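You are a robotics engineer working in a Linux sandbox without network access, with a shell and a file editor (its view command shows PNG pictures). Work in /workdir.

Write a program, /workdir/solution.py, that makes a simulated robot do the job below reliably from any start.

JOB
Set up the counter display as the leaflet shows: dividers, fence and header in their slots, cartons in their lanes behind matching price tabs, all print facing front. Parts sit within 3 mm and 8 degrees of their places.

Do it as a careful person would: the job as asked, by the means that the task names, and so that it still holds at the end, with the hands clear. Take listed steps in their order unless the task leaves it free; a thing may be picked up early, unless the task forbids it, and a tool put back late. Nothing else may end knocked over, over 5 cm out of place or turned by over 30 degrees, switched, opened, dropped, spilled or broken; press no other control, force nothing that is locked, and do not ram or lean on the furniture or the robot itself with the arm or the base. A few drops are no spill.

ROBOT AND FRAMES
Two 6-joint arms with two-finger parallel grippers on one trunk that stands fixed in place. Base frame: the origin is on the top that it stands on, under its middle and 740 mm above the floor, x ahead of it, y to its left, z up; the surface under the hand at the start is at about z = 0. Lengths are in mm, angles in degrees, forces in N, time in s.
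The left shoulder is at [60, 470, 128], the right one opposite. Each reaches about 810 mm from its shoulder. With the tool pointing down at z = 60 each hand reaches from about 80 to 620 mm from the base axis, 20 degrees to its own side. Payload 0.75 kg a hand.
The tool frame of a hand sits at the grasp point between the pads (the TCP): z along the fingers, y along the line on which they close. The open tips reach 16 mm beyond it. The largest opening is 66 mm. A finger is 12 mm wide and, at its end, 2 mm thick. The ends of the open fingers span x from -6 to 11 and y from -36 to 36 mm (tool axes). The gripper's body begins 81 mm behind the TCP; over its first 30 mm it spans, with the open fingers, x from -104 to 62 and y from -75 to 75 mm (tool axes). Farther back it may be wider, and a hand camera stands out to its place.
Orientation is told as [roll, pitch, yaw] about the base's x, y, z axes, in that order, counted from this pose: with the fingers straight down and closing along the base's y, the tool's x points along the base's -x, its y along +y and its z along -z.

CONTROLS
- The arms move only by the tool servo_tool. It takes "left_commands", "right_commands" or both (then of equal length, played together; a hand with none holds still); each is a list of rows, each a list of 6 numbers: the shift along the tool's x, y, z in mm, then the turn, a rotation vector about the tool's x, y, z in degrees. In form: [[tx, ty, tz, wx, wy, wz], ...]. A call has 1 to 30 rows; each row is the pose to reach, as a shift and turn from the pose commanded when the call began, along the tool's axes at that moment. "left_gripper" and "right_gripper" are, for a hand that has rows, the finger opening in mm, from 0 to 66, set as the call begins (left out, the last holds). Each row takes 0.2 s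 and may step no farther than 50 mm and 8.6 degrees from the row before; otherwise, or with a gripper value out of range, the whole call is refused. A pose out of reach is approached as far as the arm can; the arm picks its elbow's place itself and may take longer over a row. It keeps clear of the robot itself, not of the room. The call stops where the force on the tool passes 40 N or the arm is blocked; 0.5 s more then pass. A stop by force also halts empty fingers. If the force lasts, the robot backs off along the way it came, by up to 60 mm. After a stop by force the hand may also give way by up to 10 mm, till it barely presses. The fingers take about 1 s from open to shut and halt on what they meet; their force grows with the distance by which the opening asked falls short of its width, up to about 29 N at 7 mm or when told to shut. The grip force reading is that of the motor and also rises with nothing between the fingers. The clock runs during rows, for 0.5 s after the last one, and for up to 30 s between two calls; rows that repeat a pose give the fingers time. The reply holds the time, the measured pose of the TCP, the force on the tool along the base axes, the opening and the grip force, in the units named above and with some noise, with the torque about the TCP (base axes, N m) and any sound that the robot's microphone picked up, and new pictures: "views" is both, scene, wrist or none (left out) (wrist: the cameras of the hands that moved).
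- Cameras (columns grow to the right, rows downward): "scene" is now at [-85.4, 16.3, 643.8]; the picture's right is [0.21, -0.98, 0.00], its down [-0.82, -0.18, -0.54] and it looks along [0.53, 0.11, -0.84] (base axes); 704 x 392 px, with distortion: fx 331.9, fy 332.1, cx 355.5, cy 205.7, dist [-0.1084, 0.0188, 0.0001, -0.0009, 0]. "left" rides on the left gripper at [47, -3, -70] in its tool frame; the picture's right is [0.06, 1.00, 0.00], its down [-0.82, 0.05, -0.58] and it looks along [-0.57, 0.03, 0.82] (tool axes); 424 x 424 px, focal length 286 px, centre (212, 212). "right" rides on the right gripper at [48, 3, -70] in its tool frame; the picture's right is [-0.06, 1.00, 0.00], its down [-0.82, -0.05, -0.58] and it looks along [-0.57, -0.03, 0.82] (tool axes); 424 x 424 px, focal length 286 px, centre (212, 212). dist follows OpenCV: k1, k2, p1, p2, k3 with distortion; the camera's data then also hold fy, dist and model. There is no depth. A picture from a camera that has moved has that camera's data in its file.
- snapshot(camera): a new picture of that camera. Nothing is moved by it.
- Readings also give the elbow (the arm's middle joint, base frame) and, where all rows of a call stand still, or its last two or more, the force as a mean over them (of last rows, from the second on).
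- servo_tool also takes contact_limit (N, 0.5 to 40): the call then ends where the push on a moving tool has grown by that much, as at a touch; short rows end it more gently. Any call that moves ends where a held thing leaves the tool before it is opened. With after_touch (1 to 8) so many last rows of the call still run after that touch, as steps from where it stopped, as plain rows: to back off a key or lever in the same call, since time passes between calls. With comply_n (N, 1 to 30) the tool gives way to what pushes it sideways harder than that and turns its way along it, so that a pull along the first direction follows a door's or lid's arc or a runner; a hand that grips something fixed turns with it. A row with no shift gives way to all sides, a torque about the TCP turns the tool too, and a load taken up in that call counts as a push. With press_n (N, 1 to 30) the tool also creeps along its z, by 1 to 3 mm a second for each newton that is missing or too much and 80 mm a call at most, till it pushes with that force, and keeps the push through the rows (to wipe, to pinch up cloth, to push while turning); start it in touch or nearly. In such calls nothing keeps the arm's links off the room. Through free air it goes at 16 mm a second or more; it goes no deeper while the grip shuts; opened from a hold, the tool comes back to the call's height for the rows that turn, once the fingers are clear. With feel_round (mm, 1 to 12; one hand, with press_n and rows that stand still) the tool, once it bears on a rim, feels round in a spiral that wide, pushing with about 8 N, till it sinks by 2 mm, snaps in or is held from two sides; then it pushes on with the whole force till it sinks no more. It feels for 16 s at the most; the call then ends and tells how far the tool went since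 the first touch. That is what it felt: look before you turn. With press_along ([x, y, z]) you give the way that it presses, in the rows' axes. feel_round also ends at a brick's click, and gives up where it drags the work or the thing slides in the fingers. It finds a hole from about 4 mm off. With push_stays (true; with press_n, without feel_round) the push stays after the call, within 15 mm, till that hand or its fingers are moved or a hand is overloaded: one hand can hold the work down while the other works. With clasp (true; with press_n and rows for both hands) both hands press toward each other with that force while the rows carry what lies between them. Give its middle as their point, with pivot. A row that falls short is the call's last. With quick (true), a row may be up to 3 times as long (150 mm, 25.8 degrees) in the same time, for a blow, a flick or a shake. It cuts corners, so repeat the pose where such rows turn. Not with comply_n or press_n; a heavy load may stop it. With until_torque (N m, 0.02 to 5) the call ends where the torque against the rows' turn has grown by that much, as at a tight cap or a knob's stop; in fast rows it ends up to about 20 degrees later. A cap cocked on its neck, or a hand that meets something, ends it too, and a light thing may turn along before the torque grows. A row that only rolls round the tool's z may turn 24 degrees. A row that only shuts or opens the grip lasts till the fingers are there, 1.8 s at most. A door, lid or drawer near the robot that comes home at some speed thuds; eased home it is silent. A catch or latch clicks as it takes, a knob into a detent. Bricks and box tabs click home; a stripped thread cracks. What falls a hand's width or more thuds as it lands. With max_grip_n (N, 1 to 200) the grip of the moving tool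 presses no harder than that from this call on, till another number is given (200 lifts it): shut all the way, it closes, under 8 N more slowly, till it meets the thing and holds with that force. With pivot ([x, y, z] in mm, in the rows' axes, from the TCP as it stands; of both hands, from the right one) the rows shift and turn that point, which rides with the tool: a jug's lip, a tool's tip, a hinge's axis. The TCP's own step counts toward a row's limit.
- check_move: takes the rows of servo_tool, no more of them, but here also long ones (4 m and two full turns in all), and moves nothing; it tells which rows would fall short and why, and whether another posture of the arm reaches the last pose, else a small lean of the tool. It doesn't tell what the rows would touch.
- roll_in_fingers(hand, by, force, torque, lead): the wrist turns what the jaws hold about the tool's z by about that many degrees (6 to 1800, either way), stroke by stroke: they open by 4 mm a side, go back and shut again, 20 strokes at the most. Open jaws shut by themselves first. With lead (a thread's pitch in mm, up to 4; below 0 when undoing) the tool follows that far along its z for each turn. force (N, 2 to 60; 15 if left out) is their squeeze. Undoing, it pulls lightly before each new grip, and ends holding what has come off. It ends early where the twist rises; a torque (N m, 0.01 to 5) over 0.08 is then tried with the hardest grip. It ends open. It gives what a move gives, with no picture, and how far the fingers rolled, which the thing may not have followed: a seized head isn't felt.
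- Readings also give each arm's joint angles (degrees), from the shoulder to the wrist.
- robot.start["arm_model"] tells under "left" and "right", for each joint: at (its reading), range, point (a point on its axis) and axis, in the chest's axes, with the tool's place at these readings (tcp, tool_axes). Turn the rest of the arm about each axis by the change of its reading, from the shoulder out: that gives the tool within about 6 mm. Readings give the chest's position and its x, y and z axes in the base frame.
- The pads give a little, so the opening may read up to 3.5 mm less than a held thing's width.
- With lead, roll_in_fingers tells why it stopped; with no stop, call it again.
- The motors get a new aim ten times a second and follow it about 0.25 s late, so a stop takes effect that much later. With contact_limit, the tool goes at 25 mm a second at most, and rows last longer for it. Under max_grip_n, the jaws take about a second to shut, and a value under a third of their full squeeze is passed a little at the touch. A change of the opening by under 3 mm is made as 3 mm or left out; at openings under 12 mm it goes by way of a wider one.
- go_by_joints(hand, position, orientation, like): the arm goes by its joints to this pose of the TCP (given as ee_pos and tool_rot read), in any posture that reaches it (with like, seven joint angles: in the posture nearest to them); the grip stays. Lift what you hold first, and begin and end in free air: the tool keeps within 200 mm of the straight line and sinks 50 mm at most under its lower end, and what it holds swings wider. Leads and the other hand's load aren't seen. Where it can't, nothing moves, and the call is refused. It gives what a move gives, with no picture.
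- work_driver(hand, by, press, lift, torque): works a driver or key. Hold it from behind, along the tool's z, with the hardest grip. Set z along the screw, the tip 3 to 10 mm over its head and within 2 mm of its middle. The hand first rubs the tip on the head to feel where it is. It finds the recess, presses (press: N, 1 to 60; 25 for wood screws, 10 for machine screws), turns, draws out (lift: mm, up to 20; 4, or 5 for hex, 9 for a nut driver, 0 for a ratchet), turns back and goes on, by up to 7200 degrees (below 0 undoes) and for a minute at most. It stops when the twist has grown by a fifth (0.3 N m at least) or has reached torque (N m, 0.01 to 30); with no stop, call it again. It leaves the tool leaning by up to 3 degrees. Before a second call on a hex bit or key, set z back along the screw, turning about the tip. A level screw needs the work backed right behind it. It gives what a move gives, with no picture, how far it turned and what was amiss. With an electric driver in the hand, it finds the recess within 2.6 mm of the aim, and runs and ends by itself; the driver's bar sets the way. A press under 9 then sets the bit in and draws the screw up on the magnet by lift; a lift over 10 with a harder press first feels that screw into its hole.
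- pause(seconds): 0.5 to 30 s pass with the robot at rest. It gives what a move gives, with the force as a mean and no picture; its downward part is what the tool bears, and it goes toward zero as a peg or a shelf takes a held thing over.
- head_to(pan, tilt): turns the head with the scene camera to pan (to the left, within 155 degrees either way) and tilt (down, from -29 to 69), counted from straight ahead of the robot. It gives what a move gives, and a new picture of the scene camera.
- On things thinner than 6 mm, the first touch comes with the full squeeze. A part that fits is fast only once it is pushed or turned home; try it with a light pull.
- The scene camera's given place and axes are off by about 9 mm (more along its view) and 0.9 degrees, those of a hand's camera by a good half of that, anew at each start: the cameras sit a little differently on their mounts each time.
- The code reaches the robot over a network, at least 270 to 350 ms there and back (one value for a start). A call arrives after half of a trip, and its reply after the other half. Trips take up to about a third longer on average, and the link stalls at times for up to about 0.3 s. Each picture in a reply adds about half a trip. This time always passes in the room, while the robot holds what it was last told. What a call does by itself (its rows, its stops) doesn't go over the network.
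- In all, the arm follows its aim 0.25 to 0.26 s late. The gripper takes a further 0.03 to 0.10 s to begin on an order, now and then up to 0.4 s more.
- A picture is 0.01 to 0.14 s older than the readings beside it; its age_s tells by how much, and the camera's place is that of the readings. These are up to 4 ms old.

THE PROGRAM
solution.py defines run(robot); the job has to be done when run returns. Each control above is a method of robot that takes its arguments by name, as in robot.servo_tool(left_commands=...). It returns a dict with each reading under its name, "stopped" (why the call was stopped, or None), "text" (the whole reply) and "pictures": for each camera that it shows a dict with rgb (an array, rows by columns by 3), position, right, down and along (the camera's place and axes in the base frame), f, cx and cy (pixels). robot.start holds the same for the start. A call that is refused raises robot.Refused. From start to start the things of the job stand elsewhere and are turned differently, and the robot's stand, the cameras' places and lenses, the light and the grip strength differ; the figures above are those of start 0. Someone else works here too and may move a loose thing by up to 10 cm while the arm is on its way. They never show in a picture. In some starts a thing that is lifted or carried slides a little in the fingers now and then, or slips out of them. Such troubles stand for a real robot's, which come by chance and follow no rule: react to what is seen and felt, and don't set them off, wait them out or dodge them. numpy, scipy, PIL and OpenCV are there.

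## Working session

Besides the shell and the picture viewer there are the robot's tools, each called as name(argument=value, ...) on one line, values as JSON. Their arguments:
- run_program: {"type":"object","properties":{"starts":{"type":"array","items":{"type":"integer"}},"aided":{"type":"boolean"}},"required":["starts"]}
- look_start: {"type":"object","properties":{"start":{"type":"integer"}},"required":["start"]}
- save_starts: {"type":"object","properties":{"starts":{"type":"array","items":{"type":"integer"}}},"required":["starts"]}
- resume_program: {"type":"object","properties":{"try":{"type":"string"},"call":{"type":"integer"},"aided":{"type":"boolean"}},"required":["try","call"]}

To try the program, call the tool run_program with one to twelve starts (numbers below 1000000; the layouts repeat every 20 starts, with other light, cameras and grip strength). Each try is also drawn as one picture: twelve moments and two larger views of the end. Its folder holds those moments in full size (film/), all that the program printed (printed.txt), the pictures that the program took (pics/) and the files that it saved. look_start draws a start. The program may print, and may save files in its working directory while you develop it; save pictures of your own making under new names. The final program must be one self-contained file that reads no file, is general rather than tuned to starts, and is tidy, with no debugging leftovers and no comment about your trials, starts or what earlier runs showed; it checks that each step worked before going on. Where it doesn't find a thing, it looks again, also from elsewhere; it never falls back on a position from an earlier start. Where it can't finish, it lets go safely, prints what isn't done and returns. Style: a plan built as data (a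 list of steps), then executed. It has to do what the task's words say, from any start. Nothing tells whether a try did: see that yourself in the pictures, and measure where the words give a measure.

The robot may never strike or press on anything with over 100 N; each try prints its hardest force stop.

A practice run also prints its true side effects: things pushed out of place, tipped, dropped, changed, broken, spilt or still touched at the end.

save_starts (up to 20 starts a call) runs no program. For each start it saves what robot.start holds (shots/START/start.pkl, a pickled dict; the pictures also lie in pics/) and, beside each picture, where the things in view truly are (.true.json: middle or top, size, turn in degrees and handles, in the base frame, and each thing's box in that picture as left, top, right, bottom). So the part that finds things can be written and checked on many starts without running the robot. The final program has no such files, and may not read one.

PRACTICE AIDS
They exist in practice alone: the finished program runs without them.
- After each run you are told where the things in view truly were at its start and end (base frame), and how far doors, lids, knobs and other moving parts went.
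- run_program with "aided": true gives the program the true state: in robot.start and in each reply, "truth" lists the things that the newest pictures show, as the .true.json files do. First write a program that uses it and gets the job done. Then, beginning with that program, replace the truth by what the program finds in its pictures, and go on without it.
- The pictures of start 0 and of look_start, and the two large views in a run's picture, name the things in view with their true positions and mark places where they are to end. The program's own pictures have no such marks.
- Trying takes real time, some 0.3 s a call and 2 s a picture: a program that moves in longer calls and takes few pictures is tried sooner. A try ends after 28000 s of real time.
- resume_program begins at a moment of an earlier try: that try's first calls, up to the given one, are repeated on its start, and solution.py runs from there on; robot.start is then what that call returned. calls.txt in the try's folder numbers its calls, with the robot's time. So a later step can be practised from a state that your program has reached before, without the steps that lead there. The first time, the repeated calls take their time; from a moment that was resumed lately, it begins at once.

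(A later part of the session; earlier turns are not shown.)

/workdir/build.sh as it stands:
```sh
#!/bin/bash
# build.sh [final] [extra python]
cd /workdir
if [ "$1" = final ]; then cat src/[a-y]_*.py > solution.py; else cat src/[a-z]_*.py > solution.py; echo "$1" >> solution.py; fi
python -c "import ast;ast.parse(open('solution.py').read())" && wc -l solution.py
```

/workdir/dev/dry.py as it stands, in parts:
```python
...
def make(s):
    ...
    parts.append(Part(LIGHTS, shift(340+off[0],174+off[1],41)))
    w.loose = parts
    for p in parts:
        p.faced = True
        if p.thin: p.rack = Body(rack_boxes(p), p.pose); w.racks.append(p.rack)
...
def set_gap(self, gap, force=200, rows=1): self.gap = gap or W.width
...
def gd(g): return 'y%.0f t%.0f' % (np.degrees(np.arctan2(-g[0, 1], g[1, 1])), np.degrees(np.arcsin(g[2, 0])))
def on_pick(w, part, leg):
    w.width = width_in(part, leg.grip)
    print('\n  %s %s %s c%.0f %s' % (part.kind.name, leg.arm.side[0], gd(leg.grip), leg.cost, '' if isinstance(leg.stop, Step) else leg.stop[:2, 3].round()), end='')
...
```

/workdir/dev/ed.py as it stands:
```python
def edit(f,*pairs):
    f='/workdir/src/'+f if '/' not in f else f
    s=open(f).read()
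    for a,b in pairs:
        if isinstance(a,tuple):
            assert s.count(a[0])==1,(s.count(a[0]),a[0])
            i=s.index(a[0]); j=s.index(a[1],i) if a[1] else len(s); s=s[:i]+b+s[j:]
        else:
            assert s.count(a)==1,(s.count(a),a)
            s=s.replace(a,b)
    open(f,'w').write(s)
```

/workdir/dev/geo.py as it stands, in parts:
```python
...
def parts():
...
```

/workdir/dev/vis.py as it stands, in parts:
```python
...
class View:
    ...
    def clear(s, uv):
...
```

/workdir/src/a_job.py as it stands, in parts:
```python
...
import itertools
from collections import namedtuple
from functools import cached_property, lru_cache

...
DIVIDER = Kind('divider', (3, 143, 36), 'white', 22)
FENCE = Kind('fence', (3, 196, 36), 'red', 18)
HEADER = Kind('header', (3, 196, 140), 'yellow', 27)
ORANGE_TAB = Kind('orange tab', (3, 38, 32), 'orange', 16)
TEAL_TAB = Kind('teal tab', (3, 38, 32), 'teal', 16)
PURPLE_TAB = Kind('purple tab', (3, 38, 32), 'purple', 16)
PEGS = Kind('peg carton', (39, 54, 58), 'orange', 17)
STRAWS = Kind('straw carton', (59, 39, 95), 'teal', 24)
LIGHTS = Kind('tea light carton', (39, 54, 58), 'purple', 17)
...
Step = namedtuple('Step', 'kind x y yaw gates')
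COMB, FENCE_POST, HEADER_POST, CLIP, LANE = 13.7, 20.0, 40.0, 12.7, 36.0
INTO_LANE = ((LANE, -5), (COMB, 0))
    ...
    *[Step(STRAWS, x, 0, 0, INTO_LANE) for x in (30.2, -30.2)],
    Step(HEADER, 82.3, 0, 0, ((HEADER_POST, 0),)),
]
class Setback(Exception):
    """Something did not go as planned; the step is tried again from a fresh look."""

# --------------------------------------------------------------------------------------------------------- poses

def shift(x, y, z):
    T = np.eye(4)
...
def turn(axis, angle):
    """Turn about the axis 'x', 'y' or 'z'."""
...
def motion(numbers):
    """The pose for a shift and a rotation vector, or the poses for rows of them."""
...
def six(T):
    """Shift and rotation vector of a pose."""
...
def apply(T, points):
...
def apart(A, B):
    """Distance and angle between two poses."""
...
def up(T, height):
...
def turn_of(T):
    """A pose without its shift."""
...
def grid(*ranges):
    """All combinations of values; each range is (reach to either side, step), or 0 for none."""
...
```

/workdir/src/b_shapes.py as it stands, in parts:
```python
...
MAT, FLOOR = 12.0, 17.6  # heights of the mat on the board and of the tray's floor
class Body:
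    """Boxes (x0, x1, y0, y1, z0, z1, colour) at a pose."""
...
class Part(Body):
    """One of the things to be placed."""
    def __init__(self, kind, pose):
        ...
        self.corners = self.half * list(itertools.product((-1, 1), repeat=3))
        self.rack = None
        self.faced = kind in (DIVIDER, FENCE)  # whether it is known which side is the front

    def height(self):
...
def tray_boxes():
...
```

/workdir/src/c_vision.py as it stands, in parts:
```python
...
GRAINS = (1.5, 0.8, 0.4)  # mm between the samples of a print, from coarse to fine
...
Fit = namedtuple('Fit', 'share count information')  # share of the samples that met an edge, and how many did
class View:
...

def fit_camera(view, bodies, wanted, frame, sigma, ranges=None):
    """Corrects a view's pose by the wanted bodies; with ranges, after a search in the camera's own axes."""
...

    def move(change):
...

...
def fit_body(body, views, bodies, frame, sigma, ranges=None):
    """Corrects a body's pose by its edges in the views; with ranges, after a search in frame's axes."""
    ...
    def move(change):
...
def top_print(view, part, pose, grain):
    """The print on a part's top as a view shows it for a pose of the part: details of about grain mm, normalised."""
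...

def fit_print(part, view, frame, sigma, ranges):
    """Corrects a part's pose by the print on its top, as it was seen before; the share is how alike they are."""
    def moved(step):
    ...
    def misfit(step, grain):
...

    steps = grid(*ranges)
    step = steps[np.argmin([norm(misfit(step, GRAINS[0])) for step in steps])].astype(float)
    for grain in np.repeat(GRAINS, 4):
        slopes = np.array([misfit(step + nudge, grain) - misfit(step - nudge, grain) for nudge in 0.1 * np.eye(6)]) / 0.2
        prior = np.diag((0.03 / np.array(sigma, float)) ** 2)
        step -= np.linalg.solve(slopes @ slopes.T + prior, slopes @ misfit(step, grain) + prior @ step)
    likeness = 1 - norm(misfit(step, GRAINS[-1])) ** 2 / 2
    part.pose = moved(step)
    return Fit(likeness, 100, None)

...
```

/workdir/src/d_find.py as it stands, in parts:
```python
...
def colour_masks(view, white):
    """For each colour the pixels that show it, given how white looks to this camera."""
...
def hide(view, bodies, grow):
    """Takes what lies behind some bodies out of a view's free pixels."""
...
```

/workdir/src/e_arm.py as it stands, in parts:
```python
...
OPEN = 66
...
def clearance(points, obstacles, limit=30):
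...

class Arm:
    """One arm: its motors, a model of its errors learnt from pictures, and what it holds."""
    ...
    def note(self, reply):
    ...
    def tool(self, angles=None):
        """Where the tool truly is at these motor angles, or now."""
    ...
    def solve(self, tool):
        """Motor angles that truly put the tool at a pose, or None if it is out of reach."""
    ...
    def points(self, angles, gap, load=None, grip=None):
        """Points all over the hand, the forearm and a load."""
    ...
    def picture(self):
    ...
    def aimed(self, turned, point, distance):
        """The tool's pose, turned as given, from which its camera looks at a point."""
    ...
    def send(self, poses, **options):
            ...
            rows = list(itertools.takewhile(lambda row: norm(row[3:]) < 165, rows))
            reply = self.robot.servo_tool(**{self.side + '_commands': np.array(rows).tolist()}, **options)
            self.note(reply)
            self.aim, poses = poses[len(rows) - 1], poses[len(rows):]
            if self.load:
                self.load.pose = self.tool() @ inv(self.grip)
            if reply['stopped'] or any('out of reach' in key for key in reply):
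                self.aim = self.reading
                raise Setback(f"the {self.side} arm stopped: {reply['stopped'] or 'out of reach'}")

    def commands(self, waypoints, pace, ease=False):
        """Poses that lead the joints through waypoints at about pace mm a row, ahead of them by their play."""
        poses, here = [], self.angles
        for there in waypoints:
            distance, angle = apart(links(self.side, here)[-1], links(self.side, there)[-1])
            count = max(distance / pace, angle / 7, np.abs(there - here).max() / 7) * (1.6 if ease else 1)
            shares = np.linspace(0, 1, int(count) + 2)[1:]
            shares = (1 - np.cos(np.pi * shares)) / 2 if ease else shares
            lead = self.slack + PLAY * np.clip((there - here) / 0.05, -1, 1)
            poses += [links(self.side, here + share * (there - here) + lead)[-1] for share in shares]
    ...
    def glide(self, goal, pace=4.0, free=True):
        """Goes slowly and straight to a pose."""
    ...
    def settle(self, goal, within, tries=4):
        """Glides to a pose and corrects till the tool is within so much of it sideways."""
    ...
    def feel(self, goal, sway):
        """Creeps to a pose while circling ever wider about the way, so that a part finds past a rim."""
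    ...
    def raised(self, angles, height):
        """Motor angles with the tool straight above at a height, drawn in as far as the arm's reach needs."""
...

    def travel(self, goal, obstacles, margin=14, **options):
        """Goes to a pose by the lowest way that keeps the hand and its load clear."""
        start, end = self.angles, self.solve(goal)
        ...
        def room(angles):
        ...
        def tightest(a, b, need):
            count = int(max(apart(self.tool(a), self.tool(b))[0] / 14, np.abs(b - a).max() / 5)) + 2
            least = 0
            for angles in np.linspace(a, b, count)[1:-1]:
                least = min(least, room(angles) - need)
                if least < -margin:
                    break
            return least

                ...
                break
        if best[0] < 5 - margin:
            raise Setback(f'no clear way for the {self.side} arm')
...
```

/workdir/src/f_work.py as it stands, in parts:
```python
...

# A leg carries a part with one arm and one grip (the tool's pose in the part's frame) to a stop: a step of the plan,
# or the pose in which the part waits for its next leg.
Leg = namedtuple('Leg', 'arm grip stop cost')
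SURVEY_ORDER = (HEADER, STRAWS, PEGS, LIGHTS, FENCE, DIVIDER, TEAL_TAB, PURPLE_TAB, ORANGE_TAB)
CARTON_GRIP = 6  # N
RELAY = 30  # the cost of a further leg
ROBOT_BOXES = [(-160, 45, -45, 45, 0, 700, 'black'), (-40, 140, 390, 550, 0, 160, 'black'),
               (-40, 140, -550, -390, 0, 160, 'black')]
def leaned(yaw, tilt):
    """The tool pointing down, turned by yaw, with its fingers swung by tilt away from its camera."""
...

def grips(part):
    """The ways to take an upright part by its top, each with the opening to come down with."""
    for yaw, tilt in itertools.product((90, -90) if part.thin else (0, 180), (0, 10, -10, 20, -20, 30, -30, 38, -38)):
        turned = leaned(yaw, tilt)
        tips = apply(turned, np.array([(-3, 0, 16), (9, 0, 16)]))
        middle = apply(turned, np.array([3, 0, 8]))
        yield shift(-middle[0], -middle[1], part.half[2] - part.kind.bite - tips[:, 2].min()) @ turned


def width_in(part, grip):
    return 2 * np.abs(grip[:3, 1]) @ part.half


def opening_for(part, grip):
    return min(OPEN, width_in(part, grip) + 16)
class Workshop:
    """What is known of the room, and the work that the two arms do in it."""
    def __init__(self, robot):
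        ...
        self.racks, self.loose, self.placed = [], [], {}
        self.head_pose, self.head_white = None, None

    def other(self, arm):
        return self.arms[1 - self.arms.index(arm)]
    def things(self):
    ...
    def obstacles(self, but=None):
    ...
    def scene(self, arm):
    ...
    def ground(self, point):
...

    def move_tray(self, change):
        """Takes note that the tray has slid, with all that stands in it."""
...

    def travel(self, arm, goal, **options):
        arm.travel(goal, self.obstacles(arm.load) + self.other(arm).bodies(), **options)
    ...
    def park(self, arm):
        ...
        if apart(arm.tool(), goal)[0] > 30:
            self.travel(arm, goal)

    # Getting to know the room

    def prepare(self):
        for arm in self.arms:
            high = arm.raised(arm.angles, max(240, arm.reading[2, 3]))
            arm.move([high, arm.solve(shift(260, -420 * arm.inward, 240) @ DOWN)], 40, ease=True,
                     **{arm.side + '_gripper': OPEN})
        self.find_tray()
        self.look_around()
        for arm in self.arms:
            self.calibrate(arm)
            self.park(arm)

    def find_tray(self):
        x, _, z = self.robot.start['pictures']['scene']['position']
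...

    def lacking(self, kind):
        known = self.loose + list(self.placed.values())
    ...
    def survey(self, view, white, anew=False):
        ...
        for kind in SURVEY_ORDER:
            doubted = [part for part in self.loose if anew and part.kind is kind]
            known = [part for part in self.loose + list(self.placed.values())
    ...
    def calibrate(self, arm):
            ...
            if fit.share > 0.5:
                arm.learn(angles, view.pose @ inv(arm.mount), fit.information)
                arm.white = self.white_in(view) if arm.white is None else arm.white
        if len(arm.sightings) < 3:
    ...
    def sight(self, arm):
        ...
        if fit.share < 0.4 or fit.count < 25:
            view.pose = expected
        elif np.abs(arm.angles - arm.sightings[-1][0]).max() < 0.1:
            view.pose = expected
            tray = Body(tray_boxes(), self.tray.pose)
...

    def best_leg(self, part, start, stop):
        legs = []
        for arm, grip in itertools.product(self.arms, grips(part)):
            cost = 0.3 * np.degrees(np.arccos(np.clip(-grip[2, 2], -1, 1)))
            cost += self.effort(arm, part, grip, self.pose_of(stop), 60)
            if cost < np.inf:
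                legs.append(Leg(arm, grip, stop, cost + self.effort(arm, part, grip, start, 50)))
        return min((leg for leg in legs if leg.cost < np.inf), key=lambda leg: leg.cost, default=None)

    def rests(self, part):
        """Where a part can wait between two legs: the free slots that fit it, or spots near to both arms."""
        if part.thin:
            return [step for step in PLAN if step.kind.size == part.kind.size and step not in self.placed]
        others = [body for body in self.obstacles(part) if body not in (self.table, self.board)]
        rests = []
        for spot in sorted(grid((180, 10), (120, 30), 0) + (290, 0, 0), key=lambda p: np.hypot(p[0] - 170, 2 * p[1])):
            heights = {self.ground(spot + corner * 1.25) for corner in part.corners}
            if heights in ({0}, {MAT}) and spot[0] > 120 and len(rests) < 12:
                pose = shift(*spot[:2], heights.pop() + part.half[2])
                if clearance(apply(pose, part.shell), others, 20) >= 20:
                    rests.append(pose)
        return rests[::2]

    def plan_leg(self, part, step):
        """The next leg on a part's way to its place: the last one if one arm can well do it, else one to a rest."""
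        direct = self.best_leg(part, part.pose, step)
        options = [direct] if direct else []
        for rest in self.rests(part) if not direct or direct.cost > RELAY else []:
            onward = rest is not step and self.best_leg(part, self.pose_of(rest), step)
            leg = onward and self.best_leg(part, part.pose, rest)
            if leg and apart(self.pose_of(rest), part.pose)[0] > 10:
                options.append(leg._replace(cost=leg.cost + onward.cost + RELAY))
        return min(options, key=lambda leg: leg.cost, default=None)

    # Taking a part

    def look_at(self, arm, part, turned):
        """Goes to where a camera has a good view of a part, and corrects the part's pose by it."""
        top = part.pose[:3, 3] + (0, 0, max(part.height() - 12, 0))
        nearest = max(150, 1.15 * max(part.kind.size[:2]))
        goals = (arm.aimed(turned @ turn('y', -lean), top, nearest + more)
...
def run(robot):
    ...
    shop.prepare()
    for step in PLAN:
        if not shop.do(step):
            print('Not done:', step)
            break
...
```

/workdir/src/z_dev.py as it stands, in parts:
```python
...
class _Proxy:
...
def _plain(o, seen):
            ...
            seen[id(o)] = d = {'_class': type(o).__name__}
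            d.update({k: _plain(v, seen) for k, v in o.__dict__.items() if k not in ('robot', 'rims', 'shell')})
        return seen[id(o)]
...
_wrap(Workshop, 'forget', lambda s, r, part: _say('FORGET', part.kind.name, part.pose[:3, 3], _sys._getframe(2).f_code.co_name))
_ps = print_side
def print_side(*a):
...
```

```bash
cd /workdir/dev; python - <<'E'
from ed import edit
edit('a_job.py',(("COMB, FENCE_POST","    Step(HEADER"),'''COMB, FENCE_POST, HEADER_POST, CLIP, LANE, ROW = 13.7, 20.0, 40.0, 12.7, 36.0, 58.0
# The cartons at the ends of a lane go in first and close to its ends, which leaves the last one the most room.
ROW_OF_THREE = ((41.2, ((LANE, -6),)), (-41.2, ((LANE, 6),)), (0, ((ROW, 0), (LANE, 0))))
PLAN = [
    *[Step(DIVIDER, 0, y, 90, ((COMB, 0),)) for y in (82.5, 22.5, -22.5, -82.5)],
    Step(FENCE, -81.25, 0, 0, ((FENCE_POST, 0),)),
    Step(PURPLE_TAB, -103.3, -52.5, 0, ((CLIP, 0),)),
    Step(TEAL_TAB, -103.3, 0, 0, ((CLIP, 0),)),
    Step(ORANGE_TAB, -103.3, 52.5, 0, ((CLIP, 0),)),
    *[Step(LIGHTS, x, -52.5, 0, gates) for x, gates in ROW_OF_THREE],
    *[Step(PEGS, x, 52.5, 0, gates) for x, gates in ROW_OF_THREE],
    Step(STRAWS, 31.2, 0, 0, ((ROW, -6), (LANE, -6))),
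    Step(STRAWS, -29.8, 0, 0, ((STRAWS.size[2], -7), (LANE, -5), (COMB, 0))),
'''),("from collections import namedtuple","from collections import Counter, namedtuple"))
edit('b_shapes.py',("        self.rack = None\n","        self.rack = None\n        self.prints = None  # a carton's top, once it was seen from close by\n"))
edit('c_vision.py',("    likeness = 1 - norm(misfit(step, GRAINS[-1])) ** 2 / 2\n    part.pose = moved(step)\n    return Fit(likeness, 100, None)",
"    likeness = 1 - norm(misfit(step, GRAINS[-1])) ** 2\n    part.pose = moved(step)\n    return Fit(likeness, len(part.prints[GRAINS[0]]), None)"),
("def fit_print(",'''def learn_print(part, view):
    part.prints = {grain: top_print(view, part, part.pose, grain) for grain in GRAINS}


def fit_print('''),
("        slopes = np.array([misfit(step + nudge, grain) - misfit(step - nudge, grain) for nudge in 0.1 * np.eye(6)]) / 0.2\n        prior = np.diag((0.03 / np.array(sigma, float)) ** 2)\n",
 "        slopes = 5 * np.array([misfit(step + nudge, grain) - misfit(step - nudge, grain) for nudge in np.eye(6) / 10])\n"),
("    steps = grid(*ranges)\n","    steps, prior = grid(*ranges), np.diag((0.03 / np.array(sigma, float)) ** 2)\n"))
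edit('e_arm.py',(("            reply = self.robot.servo_tool(","    def commands"),'''            try:
                reply = self.robot.servo_tool(**{self.side + '_commands': np.array(rows).tolist()}, **options)
            except self.robot.Refused as refusal:
                raise Setback(f'a move was refused: {refusal}')
            self.note(reply)
            self.aim, poses = poses[len(rows) - 1], poses[len(rows):]
            trouble = reply['stopped'] or next((key for key in reply if 'out of reach' in key), None)
            if trouble:
                self.aim = self.reading
            if self.load:
                part, part.pose = self.load, self.tool() @ inv(self.grip)
                if 'left the tool' in str(trouble) or self.gap < 0.3 * width_in(part, self.grip):
                    self.load = None
                    raise Slip(part)
            if trouble:
                raise Setback(f'the {self.side} arm stopped: {trouble}')

'''),
("class Arm:",'''def width_in(part, grip):
    return 2 * np.abs(grip[:3, 1]) @ part.half


class Arm:'''),
("    def travel(self, goal, obstacles, margin=14, **options):\n        \"\"\"Goes to a pose by the lowest way that keeps the hand and its load clear.\"\"\"",
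 "    def travel(self, goal, obstacles, margin=14, least=5, **options):\n        \"\"\"Goes to a pose by the lowest way that keeps the hand and its load clear, by the margin if it can.\"\"\""),
("if best[0] < 5 - margin:","if best[0] < least - margin:"),
("            least = 0\n","            spare = 0\n"),("                least = min(least, room(angles) - need)\n                if least < -margin:\n                    break\n            return least","                spare = min(spare, room(angles) - need)\n                if spare < least - margin:\n                    break\n            return spare"))
edit('a_job.py',("\n\n# --------------------------------------------------------------------------------------------------------- poses",'''

class Slip(Setback):
    """A part has left the fingers."""

    def __init__(self, part):
        super().__init__(f'the {part.kind.name} slipped out of the fingers')
        self.part = part


# --------------------------------------------------------------------------------------------------------- poses'''))
edit('f_work.py',
(("# A leg carries","SURVEY_ORDER"),'''# A leg carries a part with one arm and one grip (the tool's pose in the part's frame) to a stop: a step of the plan,
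# or a pose in which the part waits.
Leg = namedtuple('Leg', 'part arm grip stop cost')
'''),
("RELAY = 30  # the cost of a further leg\n","RELAY, CROSSWISE = 30, 45  # the costs of a further leg, and of taking a carton by its front and back\nTRIES = 12  # legs and setbacks for one step\n"),
(("def grips(part):","def opening_for"),'''def grips(part):
    """The ways to take an upright part by its top, each with its cost."""
    yaws = {90: 0, -90: 0} if part.thin else {0: 0, 180: 0, 90: CROSSWISE, -90: CROSSWISE}
    for yaw, tilt in itertools.product(yaws, (0, 10, -10, 20, -20, 30, -30, 38, -38)):
        turned = leaned(yaw, tilt)
        tips = apply(turned, np.array([(-3, 0, 16), (9, 0, 16)]))
        middle = apply(turned, np.array([3, 0, 8]))
        height = part.half[2] - part.kind.bite - tips[:, 2].min()
        yield shift(-middle[0], -middle[1], height) @ turned, yaws[yaw] + 0.3 * abs(tilt)


'''),
("        self.head_pose, self.head_white = None, None\n","        self.head_pose, self.head_white = None, None\n        self.leg = None  # the one under way\n"),
(("    def move_tray(self, change):","    def travel"),'''    def tray_in(self, view, doubt, ranges=None):
        """Where a view shows the tray, and how well."""
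        tray = Body(tray_boxes(), self.tray.pose)
        bodies = [tray if body is self.tray else body for body in self.things()]
        fit = fit_body(tray, [view], bodies, tray.pose, (doubt, doubt, 0.01, 0.01, 0.01, doubt / 2), ranges)
        return tray.pose, fit

    def move_tray(self, pose):
        """Takes note that the tray has slid, with all that stands in it."""
        x, y, _, _, _, yaw = six(inv(self.tray.pose) @ pose)
        change = self.tray.pose @ shift(x, y, 0) @ turn('z', yaw) @ inv(self.tray.pose)
        for body in [self.tray, *self.placed.values(), *filter(self.in_tray, self.lying_about())]:
            body.pose = motion(six(change @ body.pose))

    def in_tray(self, part):
        return self.ground(part.pose[:3, 3]) == FLOOR

    def lying_about(self, kind=None):
        """The loose parts that no hand holds."""
        return [part for part in self.loose if kind in (None, part.kind) and all(arm.load is not part for arm in self.arms)]

'''),
("            self.travel(arm, goal)\n\n    # Getting","            self.travel(arm, goal, least=-20)\n\n    # Getting"),
(("        for arm in self.arms:\n            hide(view, arm.bodies(), 6)","    def lacking"),'''        for arm in self.arms:
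            hide(view, arm.bodies() + [arm.load] * bool(arm.load), 6)
        pose, fit = self.tray_in(view, 3)
        if fit.share < 0.45:
            far, wide = self.tray_in(view, 50, ((110, 4), (110, 4), 0, 0, 0, (20, 4)))
            pose, fit = (far, wide) if wide.share > fit.share + 0.2 else (pose, fit)
        if fit.share > 0.45 and max(apart(pose, self.tray.pose)) > 3:
            self.move_tray(pose)
        self.survey(view, self.head_white, anew=True)

'''),
("doubted = [part for part in self.loose if anew and part.kind is kind]","doubted = [part for part in self.lying_about(kind) if anew and not self.in_tray(part)]"),
(("            view.pose = expected\n            tray = Body","        else:\n            arm.learn"),'''            view.pose = expected
            self.move_tray(self.tray_in(view, 1)[0])
'''),
(("    def best_leg(",None),'''    def best_leg(self, part, start, stop):
        best = Leg(part, None, None, stop, np.inf)
        for (grip, cost), arm in itertools.product(grips(part), self.arms):
            for pose, rise in ((self.pose_of(stop), 60), (start, 50)):
                cost += self.effort(arm, part, grip, pose, rise) if cost < best.cost else 0
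            if cost < best.cost:
                best = Leg(part, arm, grip, stop, cost)
        return best if best.arm else None

    def spots(self, part, near):
        """Poses in which a part stands well clear of all else, on the mat or before the board; the nearest first."""
        others = [body for body in self.obstacles(part) if body not in (self.table, self.board)]
        for spot in sorted(grid((200, 10), (440, 20), 0) + (320, 0, 0), key=lambda spot: norm(spot[:2] - near)):
            heights = {self.ground(spot + corner * 1.25) for corner in part.corners}
            if heights == {MAT} or (heights == {0} and spot[0] < self.board.pose[0, 3] and abs(spot[1]) < 250):
                pose = shift(*spot[:2], heights.pop() + part.half[2])
                if clearance(apply(pose, part.shell), others, 30) >= 30:
                    yield pose

    def rests(self, part):
        """Where a part can wait between two legs: the free slots that fit it, or spots near to both arms."""
        if part.thin:
            return [step for step in PLAN if step.kind.size == part.kind.size and step not in self.placed]
        return list(itertools.islice(self.spots(part, (170, 0)), 0, 20, 5))

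    def plan_leg(self, part, step):
        """The next leg on a part's way to its place: the last one if one arm can well do it, else one to a rest."""
        direct = self.best_leg(part, part.pose, step)
        options = [direct] if direct else []
        for rest in self.rests(part) if not direct or direct.cost > RELAY else []:
            onward = rest is not step and self.best_leg(part, self.pose_of(rest), step)
            leg = onward and self.best_leg(part, part.pose, rest)
            if leg and apart(self.pose_of(rest), part.pose)[0] > 10:
                options.append(leg._replace(cost=leg.cost + onward.cost + RELAY))
        return min(options, key=lambda leg: leg.cost, default=None)

    def clearing_legs(self, part):
        """Legs that take aside a carton which stands too close to a part."""
        for other in self.lying_about():
            if other is not part and not other.thin and part.distance(apply(other.pose, other.shell), 25) < 25:
                for spot in itertools.islice(self.spots(other, other.pose[:2, 3]), 0, 30, 3):
                    yield self.best_leg(other, other.pose, spot)

    def choose_leg(self, parts, step):
        legs = itertools.chain((self.plan_leg(part, step) for part in parts), *map(self.clearing_legs, parts))
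        leg = next(filter(None, legs), None)
        if not leg:
            raise Setback(f'no way to grip the {step.kind.name}')
        return leg

    # Taking a part

    def locate(self, part, view, arm, sigma, ranges=None):
        """Corrects a loose part's pose by a view; a part that the view doesn't show there is forgotten."""
        if part.prints:
            fit = fit_print(part, view, part.pose, sigma, [r and (r[0], 2.5 * r[1]) for r in ranges or (0,) * 6])
        else:
            fit = fit_body(part, [view], self.scene(arm), part.pose, sigma, ranges)
        if fit.share < 0.33 or fit.count < 15:
            self.forget(part)
            raise Setback(f'the {part.kind.name} is not where it was')
        if part.rack:
            part.rack.pose = part.pose

    def look_at(self, arm, part, turned):
        """Goes to where a camera has a good view of a part, and corrects the part's pose by it."""
        self.park(self.other(arm))
        top = part.pose[:3, 3] + (0, 0, max(part.height() - 12, 0))
        nearest = max(150, 1.15 * max(part.kind.size[:2]))
        goals = (arm.aimed(turned @ turn('y', -lean), top, nearest + more)
                 for lean in (0, -12, 12, -24, 24, -36) for more in (0, 20, 40, 70, 100, -20))
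        goal = next((goal for goal in goals if self.has_room(arm, goal, 20)), None)
        if goal is None:
            raise Setback(f'no view of the {part.kind.name}')
        self.travel(arm, goal, **{arm.side + '_gripper': OPEN})
        view = arm.view(arm.picture())
        spin = (3, 1) if max(part.kind.size) > 100 else (40, 4)
        self.locate(part, view, arm, (10, 10, 0.5, 0.5, 0.5, 10), ((12, 1.2), (12, 1.2), 0, 0, 0, spin))
        return view

    def read_print(self, arm, part):
        """Finds out which way a part's print faces."""
        for yaw in sorted((0, 180), key=lambda yaw: -(part.pose @ turn('z', yaw))[0, 0]):
            view = self.look_at(arm, part, turn_of(part.pose @ leaned(yaw, 0)))
            side = print_side(view, colour_masks(view, arm.white), self.scene(arm), part)
            if side:
                part.pose, part.faced, part.prints = part.pose @ turn('z', 90 - 90 * side), True, None
                return
        raise Setback(f"the {part.kind.name}'s print could not be made out")

    def pick(self, leg):
        part, arm, grip = leg.part, leg.arm, leg.grip
        self.look_at(arm, part, turn_of(part.pose @ grip))
        above = part.kind.bite + 14
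        self.travel(arm, up(part.pose @ grip, above), **{arm.side + '_gripper': max(opening_for(part, grip), 40)})
        view = arm.view(arm.picture())
        self.locate(part, view, arm, (1, 1, 0.3, 0.3, 0.3, 0.5))
        if not part.thin:
            learn_print(part, view)
        if arm.gap > opening_for(part, grip) + 3:
            arm.set_gap(opening_for(part, grip))
        arm.glide(up(part.pose @ grip, above - 8))
        arm.settle(part.pose @ grip, 0.9)
        held = six(inv(part.pose @ grip) @ arm.tool())
        arm.set_gap(0, 200 if part.thin else CARTON_GRIP, rows=1 if part.thin else 8)
        if not max(1, width_in(part, grip) - 5) < arm.gap < width_in(part, grip) + 3:
            raise Setback(f'the fingers did not close on the {part.kind.name}')
        arm.grip = grip @ motion(held * (1, 0, 1, 0, 1, 0))  # the pads turn and centre the part between them
        part.pose = arm.tool() @ inv(arm.grip)
        if not part.thin:
            view = arm.view(arm.picture())
            self.locate(part, view, arm, (2, 1, 2, 0.05, 0.05, 0.5))
            learn_print(part, view)
            arm.grip = inv(part.pose) @ arm.tool()
        arm.load, part.rack, self.leg = part, None, leg
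        arm.glide(up(arm.tool(), 30), free=False)

    # Putting it in its place

    def watch(self, watcher, part, poses, angles):
        """Takes the free hand to where its camera best sees a part at the last of its poses, held at these angles."""
        worker = self.other(watcher)
        ghosts = [Part(part.kind, pose) for pose in poses]
        busy = self.obstacles(part) + ghosts + [body for q in angles for body in worker.bodies(q)]
        bodies = [body for body in self.things() if body is not part] + [ghosts[-1]] + worker.bodies(angles[-1])
        point = 0.7 * poses[-1][:3, 3] + 0.3 * self.tray.pose[:3, 3]
        best = (0, None)
        for yaw, tilt, distance in itertools.product((10, 30, 50, 70), (5, 20, 35), (220, 260, 310, 370)):
            goal = watcher.aimed(leaned(yaw * watcher.inward, tilt), point, distance)
            q = watcher.solve(goal)
            if q is None or goal[2, 3] < 100 or clearance(watcher.points(q, OPEN), busy, 25) < 25:
                continue
            view = watcher.view(self.robot.start['pictures'][watcher.side], q)
            edges = view.edges(bodies, [ghosts[-1]], 3.5)
            slopes = view.slopes(edges, poses[-1])
            spread = inv(slopes.T @ slopes + np.eye(6)).diagonal()
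            merit = 1 / (spread @ (1, 1, 0.3, *np.radians(part.half[[2, 2, 1]]) ** 2))
            best = max(best, (merit, goal), key=lambda option: option[0])
        if best[1] is None:
            raise Setback(f'no view of the place of the {part.kind.name}')
        self.travel(watcher, best[1], **{watcher.side + '_gripper': OPEN})

    def measure(self, arm):
        """Corrects the pose of the part in an arm's fingers: a carton by its print, a thin part by both cameras."""
        part = arm.load
        views = [self.sight(camera) for camera in ([arm, self.other(arm)] if part.thin else [arm])]
        part.pose = expected = arm.tool() @ inv(arm.grip)
        if part.thin:
            fit = fit_body(part, views, self.things(), arm.tool(), (4, 0.7, 3, 0.4, 3, 0.4))
            if fit.share < 0.6:
                near, part.pose = part.pose, expected
                wide = fit_body(part, views, self.things(), arm.tool(), (10, 0.7, 10, 0.4, 10, 0.4),
                                ((16, 1.3), 0, (16, 1.3), 0, (24, 1.5), 0))
                if wide.share < fit.share + 0.12 or wide.count < 1.2 * fit.count:
                    part.pose = near if fit.share > 0.3 else expected
        elif fit_print(part, views[0], arm.tool(), (10, 1, 10, 1, 10, 1),
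                       ((12, 3), 0, (16, 4), 0, (24, 8), 0)).share < 0.4:
            part.pose = expected
            raise Setback(f'the {part.kind.name} has shifted in the fingers')
        arm.grip = inv(part.pose) @ arm.tool()

    def foot_heights(self, part):
        """Heights of a part's four lower corners over the tray's floor."""
        return np.sort(apply(inv(self.tray.pose) @ part.pose, part.corners)[:, 2])[:4]

    def over(self, step, height, aside):
        """A pose above a step's place, and off it along the tray's x."""
        return self.tray.pose @ shift(aside, 0, height) @ inv(self.tray.pose) @ self.pose_of(step)

    def pass_gate(self, arm, step, rim, aside):
        part = arm.load
        for sway in np.linspace(2 if part.thin else 1, 4, 7):
            arm.settle(self.over(step, rim + 3, aside) @ arm.grip, 0.8, 3)
            arm.feel(self.over(step, rim - 6, aside) @ arm.grip, min(sway, 3.5))
            self.measure(arm)
            upright = apart(part.pose, self.pose_of(step))[1] < 5
            if self.foot_heights(part).max() < rim - 1.5 and upright:
                return
            arm.glide(up(arm.tool(), rim + 5 - self.foot_heights(part).min()), free=False)
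            self.measure(arm)
        raise Setback(f'the {part.kind.name} would not go in')

    def insert(self, arm, step):
        part, (rim, aside) = arm.load, step.gates[0]
        self.travel(arm, self.over(step, rim + 16, aside) @ arm.grip)
        if part.thin:
            poses = [self.over(step, height, aside) for height in (85, 0, rim + 6)]
            angles = [arm.raised(arm.angles, (pose @ arm.grip)[2, 3]) for pose in poses]
            self.watch(self.other(arm), part, poses, angles)
        arm.glide(self.over(step, rim + 8, aside) @ arm.grip)
        self.measure(arm)
        for rim, next_aside in step.gates:
            if next_aside != aside:
                arm.glide(self.over(step, rim + 7, aside) @ arm.grip)
            aside = next_aside
            self.pass_gate(arm, step, rim, aside)
        if not part.thin:
            arm.glide(self.over(step, 4, aside) @ arm.grip)
            arm.settle(self.over(step, 3, 0) @ arm.grip, 0.6, 3)
        arm.glide(self.over(step, -1.5 if part.thin else -0.5, 0) @ arm.grip, 1.5, free=False)

    def set_down(self, arm, target):
        self.travel(arm, up(target, 25) @ arm.grip)
        if arm.load.prints:
            with suppress(Setback):
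                self.measure(arm)
        arm.glide(up(target, 6) @ arm.grip)
        arm.glide(up(target, -1.5) @ arm.grip, 1.5, free=False)

    def let_go(self, arm):
        part, arm.load = arm.load, None
        arm.set_gap(min(OPEN, width_in(part, arm.grip) + 12), rows=2)
        arm.glide(up(arm.tool(), part.kind.bite + 20), 6, free=False)

    def check(self, arm, part, step):
        """Measures a part that stands free in the tray, and raises a setback unless it is at its place."""
        views = [self.sight(camera) for camera in ([self.other(arm), arm] if part.thin else [arm])]
        part.pose = place = self.pose_of(step)
        if part.thin:
            fit = fit_body(part, views, self.things(), place, (2, 2, 2, 2, 2, 2))
        else:
            fit = fit_print(part, views[0], place, (5, 3, 8, 3, 8, 3), ((9, 3), (3, 3), (12, 4), 0, (16, 8), 0))
        if fit.share < 0.33:
            part.pose = place
            raise Setback(f'the {part.kind.name} could not be made out in its place')
        if not self.is_at(part, step):
            raise Setback(f'the {part.kind.name} is off its place')

    def is_at(self, part, step):
        distance, angle = apart(part.pose, self.pose_of(step))
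        return distance < (3.5 if part.thin else 2.4) and angle < 6

    # The plan's steps

    def hunt(self, kind):
        """Looks from above with the hands for a part that the head doesn't see."""
        for arm, x, y in itertools.product(self.arms, (-90, 20, 130), (60, 190, 320)):
            goal = arm.aimed(leaned(0, 5), apply(self.tray.pose, np.array([x, -y * arm.inward, 0])), 270)
            if self.has_room(arm, goal, 20):
                self.park(self.other(arm))
                self.travel(arm, goal, **{arm.side + '_gripper': OPEN})
                self.survey(arm.view(arm.picture()), arm.white)
                if self.lying_about(kind):
                    return
        raise Setback(f'no {kind.name} was found')

    def take(self, step):
        """Picks up a part for a step, or one that is in the way, unless a close look finds the step done."""
        if not self.lying_about(step.kind):
            self.hunt(step.kind)
        leg = self.choose_leg(sorted(self.lying_about(step.kind),
                                     key=lambda part: apart(part.pose, self.pose_of(step))[0]), step)
        if leg.part.kind is step.kind and not leg.part.faced:
            self.read_print(leg.arm, leg.part)
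            leg = self.choose_leg([leg.part], step)
        if leg.part.kind is step.kind and self.is_at(leg.part, step):
            self.look_at(leg.arm, leg.part, turn_of(leg.part.pose @ leg.grip))
            if self.is_at(leg.part, step):
                return self.accept(leg.part, step)
        self.pick(leg)

    def accept(self, part, step):
        self.loose.remove(part)
        self.placed[step] = part

    def deliver(self, leg, step):
        if isinstance(leg.stop, Step):
            self.insert(leg.arm, leg.stop)
            self.let_go(leg.arm)
            self.check(leg.arm, leg.part, leg.stop)
        else:
            self.set_down(leg.arm, leg.stop)
            self.let_go(leg.arm)
        if leg.stop is step:
            self.accept(leg.part, step)

    def advance(self, step):
        """Carries a part one leg toward the step's place."""
        self.look_around()
        if not any(arm.load for arm in self.arms):
            self.take(step)
        if any(arm.load for arm in self.arms):
            self.deliver(self.leg, step)

    def put_aside(self, arm):
        part = arm.load
        spots = (spot @ turn('z', yaw) for spot in self.spots(part, part.pose[:2, 3]) for yaw in (0, 90, -90, 180))
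        spot = next((spot for spot in spots if self.effort(arm, part, arm.grip, spot, 30) < np.inf), None)
        if spot is not None:
            self.set_down(arm, spot)
        self.let_go(arm)

    def recover(self, setback):
        """Brings the hands up into free air; a carton is put aside, to be taken afresh."""
        if isinstance(setback, Slip):
            part = setback.part
            part.pose = up(part.pose, (self.ground(part.pose[:3, 3]) or 0) + part.height() - part.pose[2, 3])
        for arm in self.arms:
            try:
                if not arm.load and arm.gap < OPEN - 4:
                    arm.set_gap(min(OPEN, arm.gap + 12), rows=2)
                if arm.tool()[2, 3] < 150 and (arm.load or clearance(arm.points(arm.angles, arm.gap), self.things()) < 15):
                    arm.move([arm.raised(arm.angles, arm.tool()[2, 3] + rise) for rise in (20, 40, 60)], 8, free=False)
                if arm.load and not arm.load.thin:
                    self.put_aside(arm)
            except Setback as further:
                print(further)

    def work(self, plan):
        """Does the steps in their order; stops at one that fails time and again."""
        tries = Counter()
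        while True:
            step = next((step for step in plan if step not in self.placed), None)
            tries[step] += 1
            if step is None or tries[step] > TRIES:
                return
            try:
                if not self.ready:
                    self.prepare()
                self.advance(step)
            except Setback as setback:
                print(f'{setback}; trying again')
                self.recover(setback)

    def finish(self):
        """Leaves the hands empty and clear."""
        for arm in self.arms:
            with suppress(Setback):
                if arm.load:
                    self.put_aside(arm)
        for arm in sorted(self.arms, key=lambda arm: arm.tool()[1, 3] * arm.inward):
            with suppress(Setback):
                self.park(arm)


def run(robot):
    shop = Workshop(robot)
    shop.work(PLAN)
    shop.finish()
    for step in PLAN:
        if step not in shop.placed:
            print(f'Not done: the {step.kind.name} at x = {step.x}, y = {step.y} in the tray.')
'''),
("        self.leg = None  # the one under way\n","        self.ready = False\n        self.leg = None  # the one under way\n"),
("            self.calibrate(arm)\n            self.park(arm)\n","            self.calibrate(arm)\n            self.park(arm)\n        self.ready = True\n"))
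edit('a_job.py',("from functools import","from contextlib import suppress\nfrom functools import"))
edit('z_dev.py',("def fit_camera(view",'''_fp = fit_print
def fit_print(body, view, frame, sigma, ranges):
    T = body.pose; f = _fp(body, view, frame, sigma, ranges); who = _sys._getframe(1).f_code.co_name
    k = _dump(who, [view], _S['shop'].things(), [body], T, (frame, sigma, ranges))
    _say('  #%d body' % k, who, body.kind.name, 'P%.2f' % f[0], 'moved', six(inv(frame) @ body.pose @ inv(T) @ frame), 'at', six(inv(_S['shop'].tray.pose) @ body.pose)); return f
def fit_camera(view'''),("if k not in ('robot', 'rims', 'shell')","if k not in ('robot', 'rims', 'shell', 'leg')"),
("_ps = print_side","_wrap(Workshop, 'accept', lambda s, r, part, step: _say('PLACED', PLAN.index(step), part.kind.name, six(inv(s.pose_of(step)) @ part.pose)))\n_ps = print_side"))
edit('/workdir/dev/dry.py',("def on_pick(w, part, leg):\n","L['fit_print'] = lambda *a, **k: Fit(1, 100, np.eye(6))\nL['learn_print'] = lambda *a: None\ndef on_pick(w, leg):\n    part = leg.part\n"),
("    for step in PLAN:\n        if not W.do(step): print('FAILED', step.kind.name); break\n","    W.ready = True; W.work(PLAN); W.finish(); print('\\n  placed', len(W.placed), end='')\n"),
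("    w.loose = parts\n","    w.loose = parts\n    if s > 100: parts[8].pose = shift(-38, 1, 0) @ parts[8].pose\n"))
E
timeout 550 python dry.py 101 12 2>&1 | tail -70
```

```text
layout 101
  divider r y90 t30 c9  | watch [255. 230. 207.] y-70 t-20
  divider r y-90 t-20 c6  | watch [255. 188. 207.] y-70 t-20
  divider r y-90 t-20 c6  | watch [274. 111. 172.] y-70 t-20
  divider r y-90 t-20 c7  | watch [283.  51. 103.] y-70 t-35
  fence r y90 t-0 c12  | watch [146. 113. 124.] y-50 t-35
  purple tab l y-90 t-20 c33  | watch [  66. -190.  204.] y30 t-20
  peg carton l y-0 t-0 c0 [170. 220.]
  teal tab l y-90 t-10 c26  | watch [  66. -153.  204.] y30 t-20
  orange tab l y-90 t-0 c20  | watch [  36. -133.  138.] y30 t-35
  tea light carton l y-0 t-0 c40 [170.   0.]
  tea light carton r y-0 t-0 c10 
  tea light carton l y-0 t-0 c40 [170.   0.]
  tea light carton r y-0 t-0 c10 
  tea light carton l y-0 t-0 c40 [170.   0.]
  tea light carton r y-0 t-0 c10 
  peg carton l y180 t20 c18 
  peg carton l y-0 t-0 c10 
  peg carton l y-0 t-10 c14 
  straw carton l y180 t38 c20 
  straw carton l y-0 t-38 c13 
  header r y90 t-30 c9  | watch [340. 108. 158.] y-70 t-35
  placed 17
  arm-arm 20 rows 4349 cpu 19

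layout 12
  divider r y-90 t-10 c5  | watch [256. 180. 206.] y-70 t-20
  divider r y-90 t-10 c5  | watch [256. 138. 206.] y-70 t-20
  divider r y-90 t-10 c5  | watch [274.  61. 172.] y-70 t-20
  divider r y-90 t-10 c5  | watch [283.   0. 102.] y-70 t-35
  fence r y90 t-0 c14  | watch [187. 154. 144.] y-70 t-35
  purple tab r y90 t-10 c28  | watch [193.  65. 117.] y-70 t-35
  teal tab l y-90 t-20 c39  | watch [ 108. -178.  259.] y30 t-5
  orange tab l y-90 t-10 c26  | watch [  65. -166.  204.] y30 t-20
  tea light carton l y-0 t-0 c40 [170.   0.]
  tea light carton r y-0 t-0 c10 
  tea light carton l y-0 t-0 c40 [170.   0.]
  tea light carton r y-0 t-0 c10 
  tea light carton l y-0 t-0 c40 [170.   0.]
  tea light carton r y-0 t-0 c10 
  peg carton l y180 t38 c27 
  peg carton l y180 t30 c20 
  peg carton l y-0 t-38 c35 
  straw carton l y-0 t-0 c30 [160.   0.]
  straw carton r y-0 t-0 c0 
  straw carton l y-0 t-0 c30 [160.   0.]
  straw carton r y-0 t-0 c0 
  header r y90 t-20 c6  | watch [340.  58. 157.] y-70 t-35
  placed 17
  arm-arm 23 rows 4465 cpu 21
```

```bash
cd /workdir; ./build.sh ""
```

```text
1601 solution.py
```

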